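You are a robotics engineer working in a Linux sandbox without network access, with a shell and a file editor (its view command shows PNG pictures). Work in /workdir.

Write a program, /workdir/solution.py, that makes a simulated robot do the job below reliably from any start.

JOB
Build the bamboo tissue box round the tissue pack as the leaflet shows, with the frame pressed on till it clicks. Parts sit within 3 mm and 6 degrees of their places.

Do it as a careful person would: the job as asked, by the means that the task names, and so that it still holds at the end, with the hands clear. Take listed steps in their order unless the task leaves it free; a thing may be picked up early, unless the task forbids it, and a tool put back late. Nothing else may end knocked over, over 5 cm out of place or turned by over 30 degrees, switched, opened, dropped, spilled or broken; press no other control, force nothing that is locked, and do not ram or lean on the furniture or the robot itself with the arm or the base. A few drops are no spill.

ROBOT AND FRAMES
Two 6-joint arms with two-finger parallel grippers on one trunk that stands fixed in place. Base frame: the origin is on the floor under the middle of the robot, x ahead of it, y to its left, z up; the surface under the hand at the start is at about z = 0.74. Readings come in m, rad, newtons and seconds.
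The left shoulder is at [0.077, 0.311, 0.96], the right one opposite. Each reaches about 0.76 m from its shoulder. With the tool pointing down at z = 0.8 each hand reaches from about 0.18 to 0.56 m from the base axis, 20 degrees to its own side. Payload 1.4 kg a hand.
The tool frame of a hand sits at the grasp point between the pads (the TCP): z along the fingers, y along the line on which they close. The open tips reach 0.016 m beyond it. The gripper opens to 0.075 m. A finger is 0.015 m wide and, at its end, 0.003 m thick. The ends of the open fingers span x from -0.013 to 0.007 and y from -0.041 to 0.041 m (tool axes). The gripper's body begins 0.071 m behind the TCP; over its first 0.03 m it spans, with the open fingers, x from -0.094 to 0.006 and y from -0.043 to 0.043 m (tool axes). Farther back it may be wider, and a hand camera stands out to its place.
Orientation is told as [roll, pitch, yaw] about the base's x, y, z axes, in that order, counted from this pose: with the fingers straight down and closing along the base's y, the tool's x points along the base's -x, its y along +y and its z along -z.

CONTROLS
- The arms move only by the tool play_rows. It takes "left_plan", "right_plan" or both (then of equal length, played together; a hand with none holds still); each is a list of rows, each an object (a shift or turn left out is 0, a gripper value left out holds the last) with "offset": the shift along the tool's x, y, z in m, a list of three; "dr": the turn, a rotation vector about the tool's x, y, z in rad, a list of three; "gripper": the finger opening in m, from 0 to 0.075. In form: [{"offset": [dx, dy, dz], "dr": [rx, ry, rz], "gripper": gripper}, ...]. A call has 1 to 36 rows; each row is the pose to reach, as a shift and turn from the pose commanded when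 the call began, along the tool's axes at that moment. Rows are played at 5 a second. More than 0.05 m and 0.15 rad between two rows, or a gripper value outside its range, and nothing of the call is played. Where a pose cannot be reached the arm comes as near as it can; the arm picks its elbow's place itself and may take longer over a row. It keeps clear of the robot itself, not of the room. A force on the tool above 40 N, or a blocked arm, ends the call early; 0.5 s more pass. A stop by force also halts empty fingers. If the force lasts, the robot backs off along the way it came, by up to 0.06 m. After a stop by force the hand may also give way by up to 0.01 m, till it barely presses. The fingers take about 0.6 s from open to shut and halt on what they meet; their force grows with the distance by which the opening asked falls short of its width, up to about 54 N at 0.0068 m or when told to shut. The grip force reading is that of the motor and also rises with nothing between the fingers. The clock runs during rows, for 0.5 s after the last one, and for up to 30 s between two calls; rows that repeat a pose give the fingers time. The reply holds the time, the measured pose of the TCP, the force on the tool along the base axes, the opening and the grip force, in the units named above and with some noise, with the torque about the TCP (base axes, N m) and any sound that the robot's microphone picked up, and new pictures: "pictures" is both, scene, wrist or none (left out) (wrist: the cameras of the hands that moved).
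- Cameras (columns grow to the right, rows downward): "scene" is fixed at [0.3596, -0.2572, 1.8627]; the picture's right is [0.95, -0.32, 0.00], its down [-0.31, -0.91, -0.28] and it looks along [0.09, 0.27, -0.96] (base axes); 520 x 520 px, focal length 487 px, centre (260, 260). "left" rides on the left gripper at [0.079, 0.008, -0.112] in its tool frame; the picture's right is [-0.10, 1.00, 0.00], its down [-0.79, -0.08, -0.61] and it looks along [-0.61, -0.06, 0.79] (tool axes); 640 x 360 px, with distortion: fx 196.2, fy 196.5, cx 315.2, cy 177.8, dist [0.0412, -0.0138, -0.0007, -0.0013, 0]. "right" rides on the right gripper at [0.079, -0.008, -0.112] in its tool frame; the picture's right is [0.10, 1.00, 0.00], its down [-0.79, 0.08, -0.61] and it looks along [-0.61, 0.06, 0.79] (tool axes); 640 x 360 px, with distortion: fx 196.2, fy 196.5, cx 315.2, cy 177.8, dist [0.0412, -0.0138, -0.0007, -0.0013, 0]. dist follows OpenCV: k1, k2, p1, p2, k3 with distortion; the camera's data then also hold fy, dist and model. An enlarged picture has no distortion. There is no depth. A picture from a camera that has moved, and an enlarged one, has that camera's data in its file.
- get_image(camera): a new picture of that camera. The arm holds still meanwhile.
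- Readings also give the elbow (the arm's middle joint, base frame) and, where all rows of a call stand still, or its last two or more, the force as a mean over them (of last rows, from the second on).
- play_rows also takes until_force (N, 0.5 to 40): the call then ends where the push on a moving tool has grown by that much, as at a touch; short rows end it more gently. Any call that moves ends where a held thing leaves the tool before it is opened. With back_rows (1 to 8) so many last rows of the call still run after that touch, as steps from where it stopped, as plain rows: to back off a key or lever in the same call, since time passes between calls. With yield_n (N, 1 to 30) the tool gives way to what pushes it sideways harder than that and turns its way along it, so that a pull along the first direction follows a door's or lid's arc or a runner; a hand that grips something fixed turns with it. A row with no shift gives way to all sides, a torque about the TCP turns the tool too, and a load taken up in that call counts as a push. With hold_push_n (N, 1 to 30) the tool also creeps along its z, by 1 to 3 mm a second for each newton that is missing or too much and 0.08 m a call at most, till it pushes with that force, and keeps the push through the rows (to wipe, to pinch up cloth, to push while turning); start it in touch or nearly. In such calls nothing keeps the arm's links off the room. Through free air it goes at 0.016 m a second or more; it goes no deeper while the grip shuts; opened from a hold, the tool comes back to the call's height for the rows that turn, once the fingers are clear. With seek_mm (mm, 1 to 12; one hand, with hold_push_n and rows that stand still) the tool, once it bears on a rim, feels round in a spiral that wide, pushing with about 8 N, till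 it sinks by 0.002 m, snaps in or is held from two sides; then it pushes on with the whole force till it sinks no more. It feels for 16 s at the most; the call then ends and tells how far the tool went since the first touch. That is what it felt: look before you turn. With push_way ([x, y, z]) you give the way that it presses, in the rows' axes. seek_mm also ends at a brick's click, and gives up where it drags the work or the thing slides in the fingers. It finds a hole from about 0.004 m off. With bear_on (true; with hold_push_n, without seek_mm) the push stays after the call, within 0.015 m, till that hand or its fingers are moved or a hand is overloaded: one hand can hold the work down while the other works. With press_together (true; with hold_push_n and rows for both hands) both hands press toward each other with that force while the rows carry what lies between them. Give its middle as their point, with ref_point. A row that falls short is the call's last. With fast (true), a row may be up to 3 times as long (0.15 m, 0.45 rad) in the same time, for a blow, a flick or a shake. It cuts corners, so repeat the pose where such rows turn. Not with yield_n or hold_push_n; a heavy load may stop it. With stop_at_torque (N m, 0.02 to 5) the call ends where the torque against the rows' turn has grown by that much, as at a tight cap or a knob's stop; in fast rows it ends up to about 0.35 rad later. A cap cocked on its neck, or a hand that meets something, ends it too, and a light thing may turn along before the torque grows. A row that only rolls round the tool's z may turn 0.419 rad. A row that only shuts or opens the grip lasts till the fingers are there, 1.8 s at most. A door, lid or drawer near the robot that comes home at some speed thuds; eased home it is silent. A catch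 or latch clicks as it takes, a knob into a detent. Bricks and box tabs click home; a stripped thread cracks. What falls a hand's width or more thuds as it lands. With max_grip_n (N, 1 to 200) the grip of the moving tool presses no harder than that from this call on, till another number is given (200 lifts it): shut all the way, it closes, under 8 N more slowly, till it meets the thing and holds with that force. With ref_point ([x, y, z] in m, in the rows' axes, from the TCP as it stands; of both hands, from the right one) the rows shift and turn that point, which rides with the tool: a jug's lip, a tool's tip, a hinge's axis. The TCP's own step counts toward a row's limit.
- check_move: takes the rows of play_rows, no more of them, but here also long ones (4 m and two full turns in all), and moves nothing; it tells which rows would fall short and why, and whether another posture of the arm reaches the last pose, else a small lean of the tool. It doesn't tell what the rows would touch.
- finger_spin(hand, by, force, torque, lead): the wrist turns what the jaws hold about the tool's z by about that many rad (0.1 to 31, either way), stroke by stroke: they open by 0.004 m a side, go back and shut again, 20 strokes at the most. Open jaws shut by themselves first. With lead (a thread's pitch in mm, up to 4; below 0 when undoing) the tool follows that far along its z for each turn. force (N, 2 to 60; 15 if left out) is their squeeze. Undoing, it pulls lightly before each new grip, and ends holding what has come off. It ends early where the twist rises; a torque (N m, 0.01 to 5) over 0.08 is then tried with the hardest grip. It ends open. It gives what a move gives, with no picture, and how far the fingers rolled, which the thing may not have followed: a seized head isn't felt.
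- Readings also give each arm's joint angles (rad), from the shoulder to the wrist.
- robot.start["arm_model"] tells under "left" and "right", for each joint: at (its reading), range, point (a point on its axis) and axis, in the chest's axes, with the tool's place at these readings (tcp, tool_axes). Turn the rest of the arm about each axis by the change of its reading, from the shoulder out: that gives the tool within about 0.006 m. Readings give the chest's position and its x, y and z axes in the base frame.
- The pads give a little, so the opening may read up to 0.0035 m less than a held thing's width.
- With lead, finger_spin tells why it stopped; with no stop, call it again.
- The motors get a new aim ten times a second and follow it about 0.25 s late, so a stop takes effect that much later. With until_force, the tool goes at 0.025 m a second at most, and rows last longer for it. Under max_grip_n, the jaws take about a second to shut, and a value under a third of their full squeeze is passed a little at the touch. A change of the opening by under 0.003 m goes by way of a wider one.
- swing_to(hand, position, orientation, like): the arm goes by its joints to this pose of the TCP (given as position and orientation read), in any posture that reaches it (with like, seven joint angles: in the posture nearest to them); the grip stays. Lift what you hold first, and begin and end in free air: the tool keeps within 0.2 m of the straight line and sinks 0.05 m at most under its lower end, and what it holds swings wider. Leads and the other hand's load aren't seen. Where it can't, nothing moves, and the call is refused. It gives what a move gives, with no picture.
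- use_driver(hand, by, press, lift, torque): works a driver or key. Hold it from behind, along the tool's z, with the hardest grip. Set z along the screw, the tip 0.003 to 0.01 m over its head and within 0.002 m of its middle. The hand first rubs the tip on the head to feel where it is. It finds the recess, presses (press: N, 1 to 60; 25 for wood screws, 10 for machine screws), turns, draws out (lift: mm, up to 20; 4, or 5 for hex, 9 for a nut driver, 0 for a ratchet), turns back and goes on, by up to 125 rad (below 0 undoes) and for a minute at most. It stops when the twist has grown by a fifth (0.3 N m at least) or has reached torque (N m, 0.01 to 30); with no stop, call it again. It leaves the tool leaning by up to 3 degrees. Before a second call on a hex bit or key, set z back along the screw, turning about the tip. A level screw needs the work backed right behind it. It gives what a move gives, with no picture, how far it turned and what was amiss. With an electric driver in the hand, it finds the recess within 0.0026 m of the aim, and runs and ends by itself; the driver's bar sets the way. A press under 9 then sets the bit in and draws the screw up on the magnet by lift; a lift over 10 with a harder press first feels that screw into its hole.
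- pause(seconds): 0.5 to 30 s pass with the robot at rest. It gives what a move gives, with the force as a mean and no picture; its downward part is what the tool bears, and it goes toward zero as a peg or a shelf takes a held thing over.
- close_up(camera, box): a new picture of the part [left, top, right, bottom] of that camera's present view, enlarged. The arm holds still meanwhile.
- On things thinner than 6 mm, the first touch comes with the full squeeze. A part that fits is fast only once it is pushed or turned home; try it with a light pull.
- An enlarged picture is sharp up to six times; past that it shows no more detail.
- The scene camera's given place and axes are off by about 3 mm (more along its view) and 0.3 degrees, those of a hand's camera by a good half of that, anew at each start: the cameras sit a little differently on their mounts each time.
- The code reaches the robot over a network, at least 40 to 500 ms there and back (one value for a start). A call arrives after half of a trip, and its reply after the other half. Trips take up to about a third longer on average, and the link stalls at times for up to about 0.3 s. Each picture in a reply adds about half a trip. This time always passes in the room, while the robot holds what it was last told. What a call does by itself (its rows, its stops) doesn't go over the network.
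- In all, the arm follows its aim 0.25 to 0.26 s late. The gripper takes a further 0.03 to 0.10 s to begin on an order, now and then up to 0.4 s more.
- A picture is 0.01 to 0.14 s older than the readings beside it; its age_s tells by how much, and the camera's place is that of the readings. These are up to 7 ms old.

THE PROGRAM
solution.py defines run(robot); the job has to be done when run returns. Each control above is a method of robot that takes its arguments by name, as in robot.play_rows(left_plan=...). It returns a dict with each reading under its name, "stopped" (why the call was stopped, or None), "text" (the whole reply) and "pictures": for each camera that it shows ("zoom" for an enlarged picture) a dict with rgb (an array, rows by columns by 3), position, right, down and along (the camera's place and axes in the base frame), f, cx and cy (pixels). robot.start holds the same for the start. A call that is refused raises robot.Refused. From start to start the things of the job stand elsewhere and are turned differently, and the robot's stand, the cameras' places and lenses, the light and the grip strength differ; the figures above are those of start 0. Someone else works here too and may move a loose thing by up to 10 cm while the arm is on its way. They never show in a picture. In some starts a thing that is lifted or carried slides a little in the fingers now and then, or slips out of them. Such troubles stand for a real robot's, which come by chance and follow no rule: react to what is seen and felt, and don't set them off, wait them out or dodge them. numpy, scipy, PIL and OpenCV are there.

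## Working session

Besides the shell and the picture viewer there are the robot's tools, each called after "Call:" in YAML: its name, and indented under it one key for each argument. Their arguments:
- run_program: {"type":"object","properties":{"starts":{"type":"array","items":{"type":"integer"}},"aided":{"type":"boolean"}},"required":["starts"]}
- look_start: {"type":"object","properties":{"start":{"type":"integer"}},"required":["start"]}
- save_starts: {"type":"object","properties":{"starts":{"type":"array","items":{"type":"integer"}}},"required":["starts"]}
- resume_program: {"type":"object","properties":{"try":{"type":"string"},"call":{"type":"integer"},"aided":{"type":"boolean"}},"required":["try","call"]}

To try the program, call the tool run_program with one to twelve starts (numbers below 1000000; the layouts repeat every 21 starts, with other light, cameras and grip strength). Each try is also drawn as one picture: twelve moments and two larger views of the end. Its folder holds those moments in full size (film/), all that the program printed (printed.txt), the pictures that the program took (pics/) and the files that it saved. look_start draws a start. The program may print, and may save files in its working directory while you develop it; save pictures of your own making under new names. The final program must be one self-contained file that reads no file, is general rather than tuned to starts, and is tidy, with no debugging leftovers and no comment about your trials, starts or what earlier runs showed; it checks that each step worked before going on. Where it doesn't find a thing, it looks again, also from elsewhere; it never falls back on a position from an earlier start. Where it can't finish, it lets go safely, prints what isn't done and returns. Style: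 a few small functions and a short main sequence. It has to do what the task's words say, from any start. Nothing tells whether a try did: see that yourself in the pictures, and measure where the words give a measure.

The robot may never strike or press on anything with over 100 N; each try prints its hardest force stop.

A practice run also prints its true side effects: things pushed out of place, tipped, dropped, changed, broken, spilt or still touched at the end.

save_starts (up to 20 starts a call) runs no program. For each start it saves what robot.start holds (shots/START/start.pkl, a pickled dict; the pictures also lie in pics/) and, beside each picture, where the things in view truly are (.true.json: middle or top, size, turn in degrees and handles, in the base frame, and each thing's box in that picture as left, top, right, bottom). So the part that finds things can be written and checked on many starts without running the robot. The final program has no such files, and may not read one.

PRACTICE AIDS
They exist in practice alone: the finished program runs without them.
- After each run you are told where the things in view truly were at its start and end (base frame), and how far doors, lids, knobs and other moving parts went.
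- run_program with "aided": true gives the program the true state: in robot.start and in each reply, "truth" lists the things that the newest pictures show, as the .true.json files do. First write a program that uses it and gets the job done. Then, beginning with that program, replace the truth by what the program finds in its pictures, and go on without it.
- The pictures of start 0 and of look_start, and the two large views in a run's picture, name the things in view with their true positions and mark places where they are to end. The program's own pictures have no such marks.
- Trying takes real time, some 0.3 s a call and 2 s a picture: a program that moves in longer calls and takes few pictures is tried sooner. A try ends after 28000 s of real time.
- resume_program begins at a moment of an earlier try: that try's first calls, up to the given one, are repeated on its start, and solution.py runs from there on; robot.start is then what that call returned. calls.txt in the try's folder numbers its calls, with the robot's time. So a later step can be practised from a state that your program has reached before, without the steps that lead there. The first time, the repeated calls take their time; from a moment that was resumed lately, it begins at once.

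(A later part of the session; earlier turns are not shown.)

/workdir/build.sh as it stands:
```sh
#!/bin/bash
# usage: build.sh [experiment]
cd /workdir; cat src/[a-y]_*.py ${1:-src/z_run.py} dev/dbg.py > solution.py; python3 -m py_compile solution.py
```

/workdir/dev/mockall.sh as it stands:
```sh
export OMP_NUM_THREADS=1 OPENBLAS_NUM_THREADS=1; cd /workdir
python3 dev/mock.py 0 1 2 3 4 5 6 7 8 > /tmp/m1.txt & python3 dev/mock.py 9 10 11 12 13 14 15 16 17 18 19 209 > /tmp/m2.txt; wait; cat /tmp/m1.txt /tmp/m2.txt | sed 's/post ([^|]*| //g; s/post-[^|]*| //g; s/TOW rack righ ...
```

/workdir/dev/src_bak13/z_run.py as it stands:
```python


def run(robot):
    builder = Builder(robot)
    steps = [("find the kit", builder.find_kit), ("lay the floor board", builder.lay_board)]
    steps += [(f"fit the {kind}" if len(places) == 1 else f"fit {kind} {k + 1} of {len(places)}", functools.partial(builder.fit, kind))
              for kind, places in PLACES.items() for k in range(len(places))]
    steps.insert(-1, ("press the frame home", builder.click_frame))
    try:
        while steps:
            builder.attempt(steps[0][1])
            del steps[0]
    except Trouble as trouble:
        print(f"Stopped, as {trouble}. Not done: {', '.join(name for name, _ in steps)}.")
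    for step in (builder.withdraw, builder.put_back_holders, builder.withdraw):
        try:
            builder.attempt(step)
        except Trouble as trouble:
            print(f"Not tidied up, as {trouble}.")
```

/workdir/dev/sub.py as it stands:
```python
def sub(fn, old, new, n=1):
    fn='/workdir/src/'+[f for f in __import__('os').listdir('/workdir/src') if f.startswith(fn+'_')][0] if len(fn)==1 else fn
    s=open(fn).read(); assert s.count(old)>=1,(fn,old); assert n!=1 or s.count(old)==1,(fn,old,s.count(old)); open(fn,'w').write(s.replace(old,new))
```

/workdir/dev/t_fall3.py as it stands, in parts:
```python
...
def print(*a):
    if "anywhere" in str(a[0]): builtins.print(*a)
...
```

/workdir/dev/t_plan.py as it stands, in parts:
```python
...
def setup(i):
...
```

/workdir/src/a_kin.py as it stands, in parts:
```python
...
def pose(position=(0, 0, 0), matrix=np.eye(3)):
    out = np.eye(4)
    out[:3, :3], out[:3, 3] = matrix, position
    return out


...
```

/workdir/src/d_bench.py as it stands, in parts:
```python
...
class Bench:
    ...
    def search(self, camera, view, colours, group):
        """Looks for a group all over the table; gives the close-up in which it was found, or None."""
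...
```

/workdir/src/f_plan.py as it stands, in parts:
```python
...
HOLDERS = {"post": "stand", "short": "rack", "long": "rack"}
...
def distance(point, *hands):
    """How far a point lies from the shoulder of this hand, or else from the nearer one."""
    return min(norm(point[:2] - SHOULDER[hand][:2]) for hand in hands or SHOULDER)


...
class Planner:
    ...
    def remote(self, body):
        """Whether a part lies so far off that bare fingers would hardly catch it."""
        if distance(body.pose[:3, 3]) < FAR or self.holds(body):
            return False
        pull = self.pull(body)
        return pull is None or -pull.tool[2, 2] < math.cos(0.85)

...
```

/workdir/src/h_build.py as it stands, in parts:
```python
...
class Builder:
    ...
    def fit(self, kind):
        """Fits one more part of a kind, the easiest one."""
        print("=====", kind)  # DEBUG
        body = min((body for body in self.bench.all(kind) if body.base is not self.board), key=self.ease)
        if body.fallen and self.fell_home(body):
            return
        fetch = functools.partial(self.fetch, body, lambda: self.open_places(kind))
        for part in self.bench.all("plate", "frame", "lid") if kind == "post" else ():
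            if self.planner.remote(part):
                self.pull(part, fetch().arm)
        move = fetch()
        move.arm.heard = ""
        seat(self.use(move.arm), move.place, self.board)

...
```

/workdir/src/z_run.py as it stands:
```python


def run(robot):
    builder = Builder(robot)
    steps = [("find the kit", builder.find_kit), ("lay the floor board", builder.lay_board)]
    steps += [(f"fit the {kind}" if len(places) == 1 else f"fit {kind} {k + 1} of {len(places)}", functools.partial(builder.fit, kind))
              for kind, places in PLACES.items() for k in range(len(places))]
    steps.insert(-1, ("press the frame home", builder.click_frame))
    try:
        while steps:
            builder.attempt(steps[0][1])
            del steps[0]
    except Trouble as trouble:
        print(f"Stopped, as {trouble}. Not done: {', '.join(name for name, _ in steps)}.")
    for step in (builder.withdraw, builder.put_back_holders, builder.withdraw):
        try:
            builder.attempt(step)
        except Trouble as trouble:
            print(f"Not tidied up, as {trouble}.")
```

```bash
cd /workdir && python3 - <<'E'
import glob,re,collections
for f in sorted(glob.glob('runs/02[3-6]_*/out.txt')+glob.glob('runs/03[0-9]_*/out.txt')):
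    L=open(f).read().split('\n')
    for i,l in enumerate(L):
        if l.startswith('PLAN lid'):
            m=re.findall(r"\('(\w+)', ([\d.]+), array\(\[([^\]]*)\]\), ([\d.]+)\)",l)
            if m and '45' in m[-1][2].split(',')[0]:
                v=[float(x) for x in m[-1][2].split(',')]
                g=next((k for k in range(i,min(len(L),i+40)) if 'max_grip_n' in L[k]),None)
                if g:
                    nxt=[x for x in L[g:g+14] if x.startswith(('  look','TROUBLE'))][:2]
                    print(f[5:17],f'({v[0]:.0f},{v[1]:.0f},{m[-1][3]})',re.sub(r' +',' ',L[g-1][6:24]),re.search(r'gap ([\d.-]+)',L[g])[1],' ; '.join(re.sub(r' +',' ',x.split('||')[0].split('|')[-1])[:48] for x in nxt))
print()
for f in sorted(glob.glob('runs/02[3-6]_*/out.txt')+glob.glob('runs/03[0-9]_*/out.txt')):
    L=open(f).read().split('\n')
    for i,l in enumerate(L):
        if 'slipped out' in l and l.startswith('TROUBLE') and not any(x.startswith('DROP') for x in L[i-8:i]):
            c=L[i-2]; m=re.search(r'row (\d+)',c); print(f[5:17],l[12:],re.search(r'\[[^\]]*\]',c)[0],m and m[1])
E
```

```text
023_start22/ (-45,-6,0.7) [-1.1 0.5 -0.1 0 0.0277  lid 0.68/132 [-0.1 -1.4 -0.1 -0.2 -0.1 0.2]  ;  lid 0.92/143 [-1.3 -0.6 -0.2 -0.2 0.1 0.3] 
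023_start37/ (-45,-6,0.8) [ 0.3 -0.2 0.9 -0 0.0277  lid 0.77/124 [-0.3 -1.2 0. -0.2 -0.1 0.2]  ;  lid 0.78/126 [-1.3 0.6 -0.1 -0. 0.2 0.2] 
023_start44/ (-45,-6,0.8) [ 1.5 -0.9 2.6 0 0.0278  lid 0.79/131 [ 0.3 -1.4 -0.1 -0.1 -0.6 0.6]  ;  lid 0.73/137 [-0.3 -1.4 -0. -0.3 -0.5 0.6] 
023_start46/ (-45,6,0.7) [ 0.5 0.6 -1. 0 0.031  lid 0.98/130 [ 0.2 -1. 0. 0.1 0.2 -0.1]  ;  lid 0.93/104 [-0.7 -0.7 0. 0.1 0.1 -0.1] 
023_start57/ (45,6,0.8) [-0.7 0.4 -0.5 0 0.0278  lid 0.76/127 [ 0.1 -1.2 -0.5 0.1 -0.8 0.3]  ;  lid 0.79/139 [-0.9 -0.7 -0.5 -0.5 -0.4 0.5] 
023_start75/ (45,6,0.7) [-0.5 -0.8 0.2 0 0.0279  lid 0.72/136 [ 0.5 -0.9 -0.1 0.6 -0.3 -0.1]  ;  lid 0.93/139 [-1. -0.6 -0.2 -0.4 -0.6 -0.1] 
025_start25/ (45,6,0.7) [-0.6 0.4 0.3 0 0.0277  lid 0.75/147 [-0.3 -1.3 -0. 0.1 0.2 -0. ]  ;  lid 0.92/149 [-0.7 -1.1 -0.2 -0.1 -0.2 0.1] 
026_start100 (-45,-6,0.8) [ 0.3 -0.1 0.7 0 0.0278  lid 0.76/125 [ 0.5 -0.8 0.7 0.3 0.3 0.2] ;  lid 0.78/125 [-1. -0.4 0.6 0.3 -0.3 0.3]
026_start101 (-45,-6,0.8) [ 0.1 0.6 1.3 -0 0.0279  lid 0.76/124 [-0.1 -1.4 -0.6 0.1 -0.6 0.5] ;  lid 0.80/142 [-0.9 -1. -0.7 -0.2 -0.4 0.6]
026_start102 (-45,6,0.7) [ 0.5 -0.6 -0.5 0 0.0275  lid 0.64/141 [ 3.2 -0.8 0.5 -1.8 -0.1 -0.3] ;  lid 0.91/150 [ 0.6 -3.6 0.6 -0.7 1.9 -0.1]
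026_start103 (-45,-4,0.4) [ 0.3 -0.4 1.5 -0 0.028  lid 0.79/153 [ 1.7 -0.3 0. 0.8 0.3 -1. ] ;  lid 0.87/153 [-1. -1.6 0. -0. -0.9 -0.8]
026_start106 (-45,-6,0.8) [ 0.1 0.1 -0.5 0 0.0276  lid 0.76/124 [ 0.8 -1. 0.2 0.1 -0.5 0.5] ;  lid 0.65/129 [ 0.2 0.3 0.4 0.3 -0.1 0.2]
026_start107 (-45,-6,0.8) [-1.1 0.9 -1.4 -0 0.0278  lid 0.79/129 [ 1.4 -0.8 -0.1 0.6 -0.7 0.6] ;  lid 0.74/135 [ 0.9 -1.3 -0.1 0.3 -0.8 0.6]
026_start108 (-45,-6,0.8) [-1.2 0.3 0. -0 0.028  lid 0.76/125 [ 0. -1.2 -0.1 0.3 -0.5 0.1] ;  lid 0.77/140 [-0.9 -0.9 -0.2 -0.2 -0.5 0.1]
026_start110 (45,6,0.7) [-0.1 -0.2 1.4 -0 0.0279  lid 0.70/135 [ 0.4 -1.2 -0.1 0.4 -0.2 0.1] ;  lid 0.92/137 [-1.1 -0.5 -0.1 -0.1 -0.4 0.2]
030_start118 (-45,-6,0.8) [-1.5 -0.2 0.6 -0 0.0276  lid 0.75/119 [-0.1 -1.4 0.1 0.1 -0.2 -0.1] ;  lid 0.69/126 [ 0.6 -1.1 0.2 0.1 -0.1 -0.4]
030_start119 (45,-5,0.55) [-0.7 -1.5 1. -0 0.0277  lid 0.80/167 [-0.3 1.6 -0.2 0.1 0.5 0.8] ;  lid 0.59/150 [-1.6 -0. -0.3 -0.3 0. 0.6]
030_start125 (-45,-6,0.7) [-0.4 -1.1 -0.6 0 0.0281  lid 0.76/134 [ 1.7 -1.3 0.3 0.3 -0.3 0.4] ;  lid 0.83/136 [0.2 0.9 0.4 0.7 0. 0.1]
030_start130 (45,6,0.7) [ 0.4 1.3 0.7 -0 0.0279  lid 0.72/145 [-0.6 -1.2 0. -0.1 -0.3 -0. ] ;  lid 0.95/141 [-1.3 0.1 0. -0.3 -0. 0. ]
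031_start109 (-45,6,0.7) [-0.3 0.1 1.6 0 0.0279  lid 0.71/146 [ 0.1 1.5 0.2 0.1 -0.1 -0. ] ;  lid 0.93/153 [ 1.4 0.5 0.2 -0.1 -0.1 -0.1]
031_start117 (45,6,0.7) [-1.4 0.7 0.6 -0 0.028  lid 0.73/148 [-1.7 -1. -0. -0.1 -0.1 -0.6] ;  lid 0.87/141 [-1.4 1.4 -0.1 -0.2 0.1 -0.5]
031_start120 (45,6,0.8) [-0.6 0.2 0.2 0 0.0278  lid 0.76/127 [ 0.3 -1.1 0.5 -0.2 -0.5 0.3] ;  lid 0.76/134 [-0.3 -1.2 0.5 -0.3 -0.3 0.3]
031_start140 (-45,-6,0.7) [ 0.5 1.6 1.9 -0 0.0277  lid 0.71/134 [ 1.1 -1.1 0.5 -0. -0.2 0.6] ;  lid 0.92/134 [-1.3 -0.9 0.5 -0.2 0. 0.6]
031_start145 (-45,-5,0.55) [-0.6 0.5 -0.5 -0 0.0275  lid 0.75/157 [ 2.3 -0.2 0.6 0.5 -0.3 0.5] ;  lid 0.88/152 [-1.3 -2.6 0.5 0.1 -0.3 0.2]
031_start146 (-45,-6,0.7) [ 0.4 -0.1 -0. 0 0.0279  lid 0.85/134 [ 1.6 -1.3 1.2 -0.1 -0.6 0.5] ;  lid 0.88/133 [ 1. 1.7 1.2 0.5 -0.1 0.6]
031_start149 (-45,-5,0.55) [ 1. -1.6 1.9 -0 0.0279  lid 0.91/159 [ 1. -1.5 0.1 -0.1 0.4 0. ] ;  lid 0.90/152 [-0. -1.8 0. 0.2 0.6 0. ]
031_start152 (45,6,0.7) [ 0.1 1.2 -0.1 0 0.0278  lid 0.73/135 [ 1.2 -1.2 0.4 -0. -0.4 0.3] ;  lid 0.92/148 [-0.3 -1.7 0.4 -0.3 -0.2 0.2]
032_start138 (45,6,0.7) [ 0.1 -0.7 1. -0 0.0277  lid 0.75/146 [ 0.1 -1. -0.1 0.4 -0. -0.1] ;  lid 0.80/139 [-1. -0.4 -0.1 0.1 -0.4 0. ]
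032_start139 (-45,-6,0.8) [-0.9 -1. -0.4 0 0.0276  lid 0.75/119 [ 0.7 -0.8 0.1 0.2 -0.2 0.4] ;  lid 0.78/127 [1.1 0.3 0.1 0.3 0.1 0.5]
032_start141 (45,6,0.7) [-0.6 -0.7 1.5 -0 0.0275  lid 0.84/137 [-0.5 -1.6 0. -0. 0.1 -0.1] ;  lid 0.96/145 [-1.5 0.6 -0.1 -0.4 0.1 0.1]
032_start142 (-45,-6,0.7) [ 0.1 1.4 0.4 -0 0.0278  lid 0.73/135 [ 0.4 -1.2 0.1 0.2 -0.6 0.3] ;  lid 0.92/141 [-1.4 0.3 0. -0.5 0.1 0.2]
032_start143 (-45,-6,0.8) [-1.1 0.1 0.5 -0 0.0279  lid 0.75/123 [-0.6 -1.4 0.2 -0.2 -0.8 -0.2] ;  lid 0.79/141 [-1.3 -0.9 0.1 -0.6 -0.5 -0.1]
032_start148 (-45,-6,0.8) [-0.2 -0.1 2.4 -0 0.028  lid 0.76/123 [ 0.1 -1.4 -0.1 -0.1 -0.7 0.4] ;  lid 0.76/127 [ 1.4 0. -0.1 0.7 -0.1 0.5]
033_start169 (-45,-6,0.8) [ 0.1 2.1 1.5 0 0.028  lid 0.76/124 [ 0.8 -1.2 0.1 -0.1 -0.4 0.8] ;  lid 0.63/129 [ 0.2 0.1 0.2 0.3 -0.2 0.1]
038_start312 (-45,6,0.7) [-1.1 -1.7 0.8 0 0.0279  lid 0.69/143 [ 1.5 0.8 -0.1 -0.1 0.2 -0.1] ; TROUBLE the lid slipped out
038_start312 (-45,6,0.7) [-0. 0.1 0.7 -0 0.0279  lid 0.82/136 [ 2.2 1. 0.7 -0.1 -0.3 -0.6] ;  lid 0.86/152 [ 1.5 -1.4 0.7 -0.8 -0. -0.7]
038_start313 (-45,-5,0.55) [-0.3 0.2 0.8 0 0.0281  lid 0.70/156 [ 1.1 0.4 0.8 -0.1 -0.3 0.8] ;  lid 0.96/150 [ 1.6 -2.7 0.1 0.1 -0. 1.3]
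038_start314 (-45,-6,0.7) [ 0.2 0.6 0.5 -0 0.0277  lid 0.83/136 [ 0.7 -1.4 0.5 0.1 -0.2 -0.1] ;  lid 0.80/136 [ 0.5 0.2 0.5 0.6 -0.1 -0.2]
038_start315 (-45,-6,0.8) [ 0.4 -0.1 -0.2 0 0.0278  lid 0.76/130 [1.9 1.3 0.2 0.5 0.8 0.9] ;  lid 0.73/137 [1.7 1.4 0.3 0.4 0.8 0.9]
038_start317 (-45,-6,0.8) [0. 0.1 1.2 0.1 0 0.0277  lid 0.76/127 [-0.3 -1.3 0.1 -0.2 -0.7 0.3] ;  lid 0.72/135 [-0.9 -1. 0. -0.4 -0.5 0.2]
038_start318 (-45,-6,0.7) [-0.3 -0.1 -1.2 0 0.0278  lid 0.74/138 [ 2.7 0.1 -0.1 1.6 -0.5 0.5] ;  lid 0.93/147 [ 1.9 -1.8 -0.1 0.8 -1.4 0.5]
038_start319 (45,6,0.7) [-0.1 0.9 1.9 0 0.0277  lid 0.72/143 [-0.2 -1.4 0. -0.2 -0. 0.4] ; TROUBLE the lid slipped out
038_start319 (45,6,0.7) [-0.4 -0.7 0.1 -0 0.0279  lid 0.84/135 [ 0.5 -1.5 -0.2 -0. -0.8 0.8] ;  lid 0.88/138 [-1.4 -0.8 -0.3 -0.7 -0.2 0.8]
038_start320 (45,6,0.7) [0. 0.9 0.5 0. 0 0.0278  lid 0.70/136 [ 0.6 -0.9 -0. 0.5 -0. 0. ] ; TROUBLE the lid slipped out

023_start22/ board slipped out [0.3013, -0.013, 0.8569] 30
023_start31/ board slipped out [0.2918, -0.0052, 0.7898] 21
023_start42/ post slipped out [0.43, 0.225, 0.9489] 10
023_start46/ frame slipped out [0.4476, -0.2575, 0.9] 10
023_start71/ board slipped out [0.3015, 0.0101, 0.8911] 27
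024_start31/ board slipped out [0.3555, 0.0563, 0.9154] 7
025_start31/ frame slipped out [0.3363, 0.1422, 0.9047] 10
025_start32/ board slipped out [0.359, 0.0469, 0.915] 9
025_start48/ post slipped out [0.4351, 0.2427, 0.944] 8
026_start102 board slipped out [0.3952, 0.0389, 0.9176] 10
026_start110 board slipped out [0.4519, 0.0998, 0.9139] 9
030_start113 plate slipped out [0.3755, -0.1618, 0.8879] 9
030_start119 plate slipped out [0.5126, 0.202, 0.9025] 11
031_start137 short slipped out [0.4505, -0.0598, 0.9578] 9
031_start140 board slipped out [0.2965, 0.0106, 0.7858] 21
032_start133 post slipped out [0.4335, 0.2475, 0.9496] 8
032_start136 board slipped out [0.3484, 0.0489, 0.9161] 9
032_start136 post slipped out [0.3973, 0.2526, 0.9528] 9
032_start138 board slipped out [0.3136, -0.0371, 0.9163] 7
032_start138 lid slipped out [0.363, 0.1668, 0.8912] 10
032_start139 pack slipped out [0.3827, 0.3677, 0.9137] 7
032_start144 board slipped out [0.3341, -0.0089, 0.9157] 13
032_start144 pack slipped out [0.6677, 0.2858, 0.9297] 8
032_start153 post slipped out [0.4311, 0.2264, 0.9449] 9
033_start144 post slipped out [0.4153, 0.0262, 0.9519] 29
033_start169 pack slipped out [0.5949, -0.0998, 0.91] 7
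033_start169 post slipped out [0.338, 0.4169, 0.9614] 8
033_start171 pack slipped out [0.5125, 0.4472, 0.9179] 7
035_start8/o board slipped out [0.2975, 0.0091, 0.7838] 3
036_start16/ board slipped out [0.4342, 0.0252, 0.9216] 19
036_start17/ board slipped out [0.3802, 0.4977, 0.7941] 35
036_start17/ board slipped out [0.3996, 0.4345, 0.9137] 10
038_start312 frame slipped out [0.5428, -0.2778, 0.9057] 9
038_start312 lid slipped out [0.6386, 0.1069, 0.9009] 7
038_start314 lid slipped out [0.4332, 0.4397, 0.8894] 9
038_start316 board slipped out [0.4276, 0.3426, 0.9128] 10
038_start316 board slipped out [0.4592, 0.4168, 0.9143] 8
038_start319 pack slipped out [0.3913, 0.2479, 0.9088] 11
038_start319 lid slipped out [0.6264, 0.1324, 0.9007] 9
038_start320 lid slipped out [0.5065, 0.1599, 0.7781] None
039_start22/ board slipped out [0.4271, 0.4294, 0.9117] 7
039_start303 board slipped out [0.3203, -0.006, 0.9106] 25
039_start316 pack slipped out [0.5709, -0.112, 0.9237] 8
```

```bash
cd /workdir && ./build.sh && bash dev/mockall.sh
```

```text
## 0 robot 770s cpu 47s: pack-- | PULL left [-100 -42.59 0. ] 0.92 | pack (L1.08, 0.8) (L0.9, 0.95) | lid-- | PULL right [-104. 0. 0.] 0.92 | lid (R0.99, 0.7) (R0.99, 0.7)
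## 1 robot 873s cpu 24s: board (L0.91, 0.8) (L0.86, 0.8) | pack-- | RAKE with short 0.0 | RAKE right [-103 1 0. ] 0.8 | pack-- | PULL right [-103 1 0. ] 0.75 | plate (L1.29, 0.8) (L1.11, 0.8) | lid (L1.14, 0.8) (L1.14, 0.8)
## 2 robot 800s cpu 26s: pack (R1.11, 0.95) (R0.73, 0.8) | RAKE left [-105 -28 0. ] 0.8 | plate-- | PULL left [-52. 90 0. ] 0.75 | plate-- | PULL left [-69 69 0. ] 0.55 | plate-- | PULL left [-68. 0. 0.] 0.3 | lid (L1.14, 0.8) (L1.14, 0.8)
## 3 robot 764s cpu 15s: pack-- | PULL left [-102 -14 0. ] 0.75 | RAKE left [-90 52. 0. ] 1.02 | long (R0.5, 0.7)- | T | T
## 4 robot 823s cpu 11s: plate-- | PULL left [-104. 0. 0.] 0.8 | plate (L0.84, 0.8) (L0.8, 0.4) | T | T | lid (L0.99, 0.7) (L0.99, 0.7) | T
## 5 robot 818s cpu 10s: pack (L1.41, 0.8) (L1.19, 0.95) | T | T | T | lid (L0.99, 0.7) (L0.99, 0.7) | T
## 6 robot 694s cpu 7s: pack- (R1.24, 0.95) | lid (R0.5, 0.7)-
## 7 robot 897s cpu 69s: pack-- | PULL right [-103.43 -10 0. ] 0.75 | RAKE left [-90 -24 0. ] 1.02 | plate-- | PULL left [-104. 0. 0.] 0.8 | plate-- | PULL left [-94 -25 0. ] 0.55 | T | frame-- | PULL right [-100 26 0. ] 0.8 | frame (R0.69, 0.7)- | lid-- | PULL left [-104. 0. 0.] 0.8 | T
## 8 robot 786s cpu 47s: CLEAR plate [ 0.38 -0.2 ] | board-- | PULL left [-73 73 0. ] 0.8 | board (L0.77, 0.8) (L0.77, 0.8) | long (R0.68, 0.55)- | lid-- | PULL right [-52. -90 0. ] 0.8 | lid (R0.64, 0.8)-
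## 9 robot 809s cpu 18s: pack-- | PULL left [ 1.71 -97 0. ] 0.75 | pack-- | PULL left [-78 -1 0. ] 0.8 | pack-- | PULL left [ 0 -52 0. ] 0.55 | pack-- | PULL left [-103 -1 0. ] 0.75 | plate (L0.64, 0.8)- | T | T
## 10 robot 749s cpu 10s: pack-- | PULL left [-73 -7 0. ] 0.55 | plate (L0.64, 0.8)- | T | lid (L0.52, 0.2)- | T
## 11 robot 761s cpu 11s: plate-- | PULL left [-100 -26 0. ] 0.75 | T | T | T
## 12 robot 751s cpu 8s: T | lid (R0.95, 0.8) (R1.14, 0.8) | T
## 13 robot 768s cpu 45s: plate-- | PULL left [-100 26 0. ] 0.8 | plate-- | PULL left [-49. 84.87 0. ] 0.55 | plate (L0.57, 0.2)- | lid (L1.14, 0.8) (L1.14, 0.8)
## 14 robot 794s cpu 10s: T | long (L0.64, 0.8)- | T | lid (L0.99, 0.7) (L0.99, 0.7) | T
## 15 robot 808s cpu 17s: CLEAR plate [0.42 0.2 ] | pack- (R1.11, 0.95) | RAKE left [-94 54.5 0. ] 0.8 | lid (L1.14, 0.8) (L1.14, 0.8)
## 16 robot 834s cpu 25s: RAKE left [-28 105 0. ] 0.92 | plate (L0.72, 0.8) (L0.72, 0.8) | T | lid-- | PULL left [-104. 0. 0.] 0.8 | lid (L0.8, 0.55) (L0.8, 0.55) | T
## 17 robot 728s cpu 6s: board (L0.88, 0.8) (L1.2, 0.8) | lid (L1.14, 0.8) (L1.14, 0.8)
## 18 robot 756s cpu 6s: plate (L0.66, 0.8)- | T | lid (L0.99, 0.7) (L0.99, 0.7) | T
## 19 robot 762s cpu 8s: board (L0.57, 0.7)- | T | T | lid (L0.8, 0.55) (L0.8, 0.55) | T
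## 209 robot 827s cpu 14s: pack- (R1.88, 0.95) | RAKE left [-109. 0. 0.] 0.8 | T | lid (L0.99, 0.7) (L0.99, 0.7) | T
```

```bash
cd /workdir && PITCH=-5 bash dev/mockall.sh > /tmp/p5.txt; grep -c "^##" /tmp/p5.txt; cat /tmp/m1.txt /tmp/m2.txt | grep -E "Stopped|Trace|Not tid|TROUBLE" | sed 's/Not done.*//; s/\.[0-9][0-9][0-9]//g; s/  */ /g' | cut -c1-900
```

```text
21
## 0 robot 709s cpu 69s: pack-- | PULL left [-100 -42.59 0. ] 1.02 | pack (L1.61, 0.95) (L1.29, 0.95) | TOW rack right [-43. 12.] | lid-- | TROUBLE no hand can get at the lid | lid-- | TROUBLE no hand can get at the lid | lid-- | TROUBLE no hand can get at the lid | lid-- | TROUBLE no hand can get at the lid | Stopped, as no hand can get at the lid. 
## 16 robot 702s cpu 121s: plate- (L1.41, 0.8) | TOW rack right [-32. -32.] | TOW rack right [-39. -22.] | lid-- | TROUBLE no hand can get at the lid | lid-- | TROUBLE no hand can get at the lid | lid-- | TROUBLE no hand can get at the lid | lid-- | TROUBLE no hand can get at the lid | Stopped, as no hand can get at the lid. 
```

```bash
cd /workdir && export OMP_NUM_THREADS=1 OPENBLAS_NUM_THREADS=1 && cat > /tmp/ed.py <<'E'
exec(open('dev/sub.py').read())
sub('h','''if kind == "post" else ():
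            if self.planner.remote(part):''','''if kind in HOLDERS else ():
            if self.planner.remote(part):''')
E
python3 /tmp/ed.py && ./build.sh && (PITCH=-5 python3 dev/mock.py 0 16 | cut -c1-500 & python3 dev/mock.py 0 16 8 7 | cut -c1-600; wait); python3 - <<'E'
__name__='x'
exec(open('dev/t_plan.py').read())
for i in list(range(20))+[209]:
    b,a=setup(i)
    print(i,[(x.kind,x.pose[:2,3].round(2).tolist(),round(distance(x.pose[:3,3]),3)) for x in b.bodies if distance(x.pose[:3,3])>.66])
E
```

```text
## 0 robot 828s cpu 73s: pack-- | PULL left [-100.335  -42.59     0.   ] 1.02 | pack (L1.61, 0.95) (L1.29, 0.95) | RAKE right [-17.     29.445   0.   ] 0.92 | RAKE right [-94.397  54.5     0.   ] 0.8 | TOW rack right [-43.  12.] | lid-- | PULL right [-100.456  -26.917    0.   ] 0.8 | lid (R0.66, 0.8)- | TOW rack right [ 43. -12.]
## 16 robot 840s cpu 145s: plate- (L1.41, 0.8) | TOW rack right [-32. -32.] | RAKE right [-28.211 105.286   0.   ] 0.92 | TOW rack right [-39. -22.] | lid-- | PULL left [-104.    0.    0.] 0.92 | lid (L0.99, 0.7) (L0.99, 0.7) | TOW rack right [71. 54.]
## 0 robot 793s cpu 70s: pack-- | PULL left [-100.335  -42.59     0.   ] 0.92 | pack (L1.08, 0.8) (L0.9, 0.95) | RAKE right [-39.5    68.416   0.   ] 1.02 | RAKE right [-90.067  52.      0.   ] 1.02 | lid (L1.03, 0.8) (R1.14, 0.8)
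## 16 robot 834s cpu 37s: RAKE left [-28.211 105.286   0.   ] 0.92 | plate (L0.72, 0.8) (L0.72, 0.8) | TOW rack right [-42. -42.] | lid-- | PULL left [-104.    0.    0.] 0.8 | lid (L0.8, 0.55) (L0.8, 0.55) | TOW rack right [42. 42.]
## 8 robot 786s cpu 89s: CLEAR plate [ 0.38 -0.2 ] | board-- | PULL left [-73.539  73.539   0.   ] 0.8 | board (L0.77, 0.8) (L0.77, 0.8) | long (R0.68, 0.55)- | lid-- | PULL right [-52.    -90.067   0.   ] 0.8 | lid (R0.64, 0.8)-
## 7 robot 897s cpu 102s: pack-- | PULL right [-103.43   -10.871    0.   ] 0.75 | RAKE left [-90.797 -24.329   0.   ] 1.02 | plate-- | PULL left [-104.    0.    0.] 0.8 | plate-- | PULL left [-94.661 -25.364   0.   ] 0.55 | TOW rack right [-39. -22.] | frame-- | PULL right [-100.456   26.917    0.   ] 0.8 | frame (R0.69, 0.7)- | lid-- | PULL left [-104.    0.    0.] 0.8 | TOW rack right [39. 22.]
0 [('lid', [0.76, -0.11], np.float64(0.724)), ('pack', [0.72, 0.12], np.float64(0.68))]
1 [('plate', [0.75, 0.35], np.float64(0.691)), ('pack', [0.74, -0.09], np.float64(0.708))]
2 [('lid', [0.76, 0.07], np.float64(0.737))]
3 [('lid', [0.69, 0.03], np.float64(0.69))]
4 [('plate', [0.71, 0.48], np.float64(0.675))]
5 []
6 []
7 [('frame', [0.75, -0.17], np.float64(0.704)), ('lid', [0.76, 0.09], np.float64(0.727)), ('plate', [0.72, 0.33], np.float64(0.661))]
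8 [('lid', [0.75, -0.17], np.float64(0.704)), ('board', [0.73, 0.1], np.float64(0.703))]
9 []
10 []
11 []
12 []
13 [('plate', [0.72, 0.08], np.float64(0.699))]
14 []
15 [('lid', [0.75, 0.17], np.float64(0.704)), ('pack', [0.68, -0.04], np.float64(0.672))]
16 [('lid', [0.76, 0.05], np.float64(0.743))]
17 [('lid', [0.71, 0.16], np.float64(0.665))]
18 []
19 []
209 [('lid', [0.76, 0.18], np.float64(0.712)), ('pack', [0.69, -0.01], np.float64(0.698))]
```

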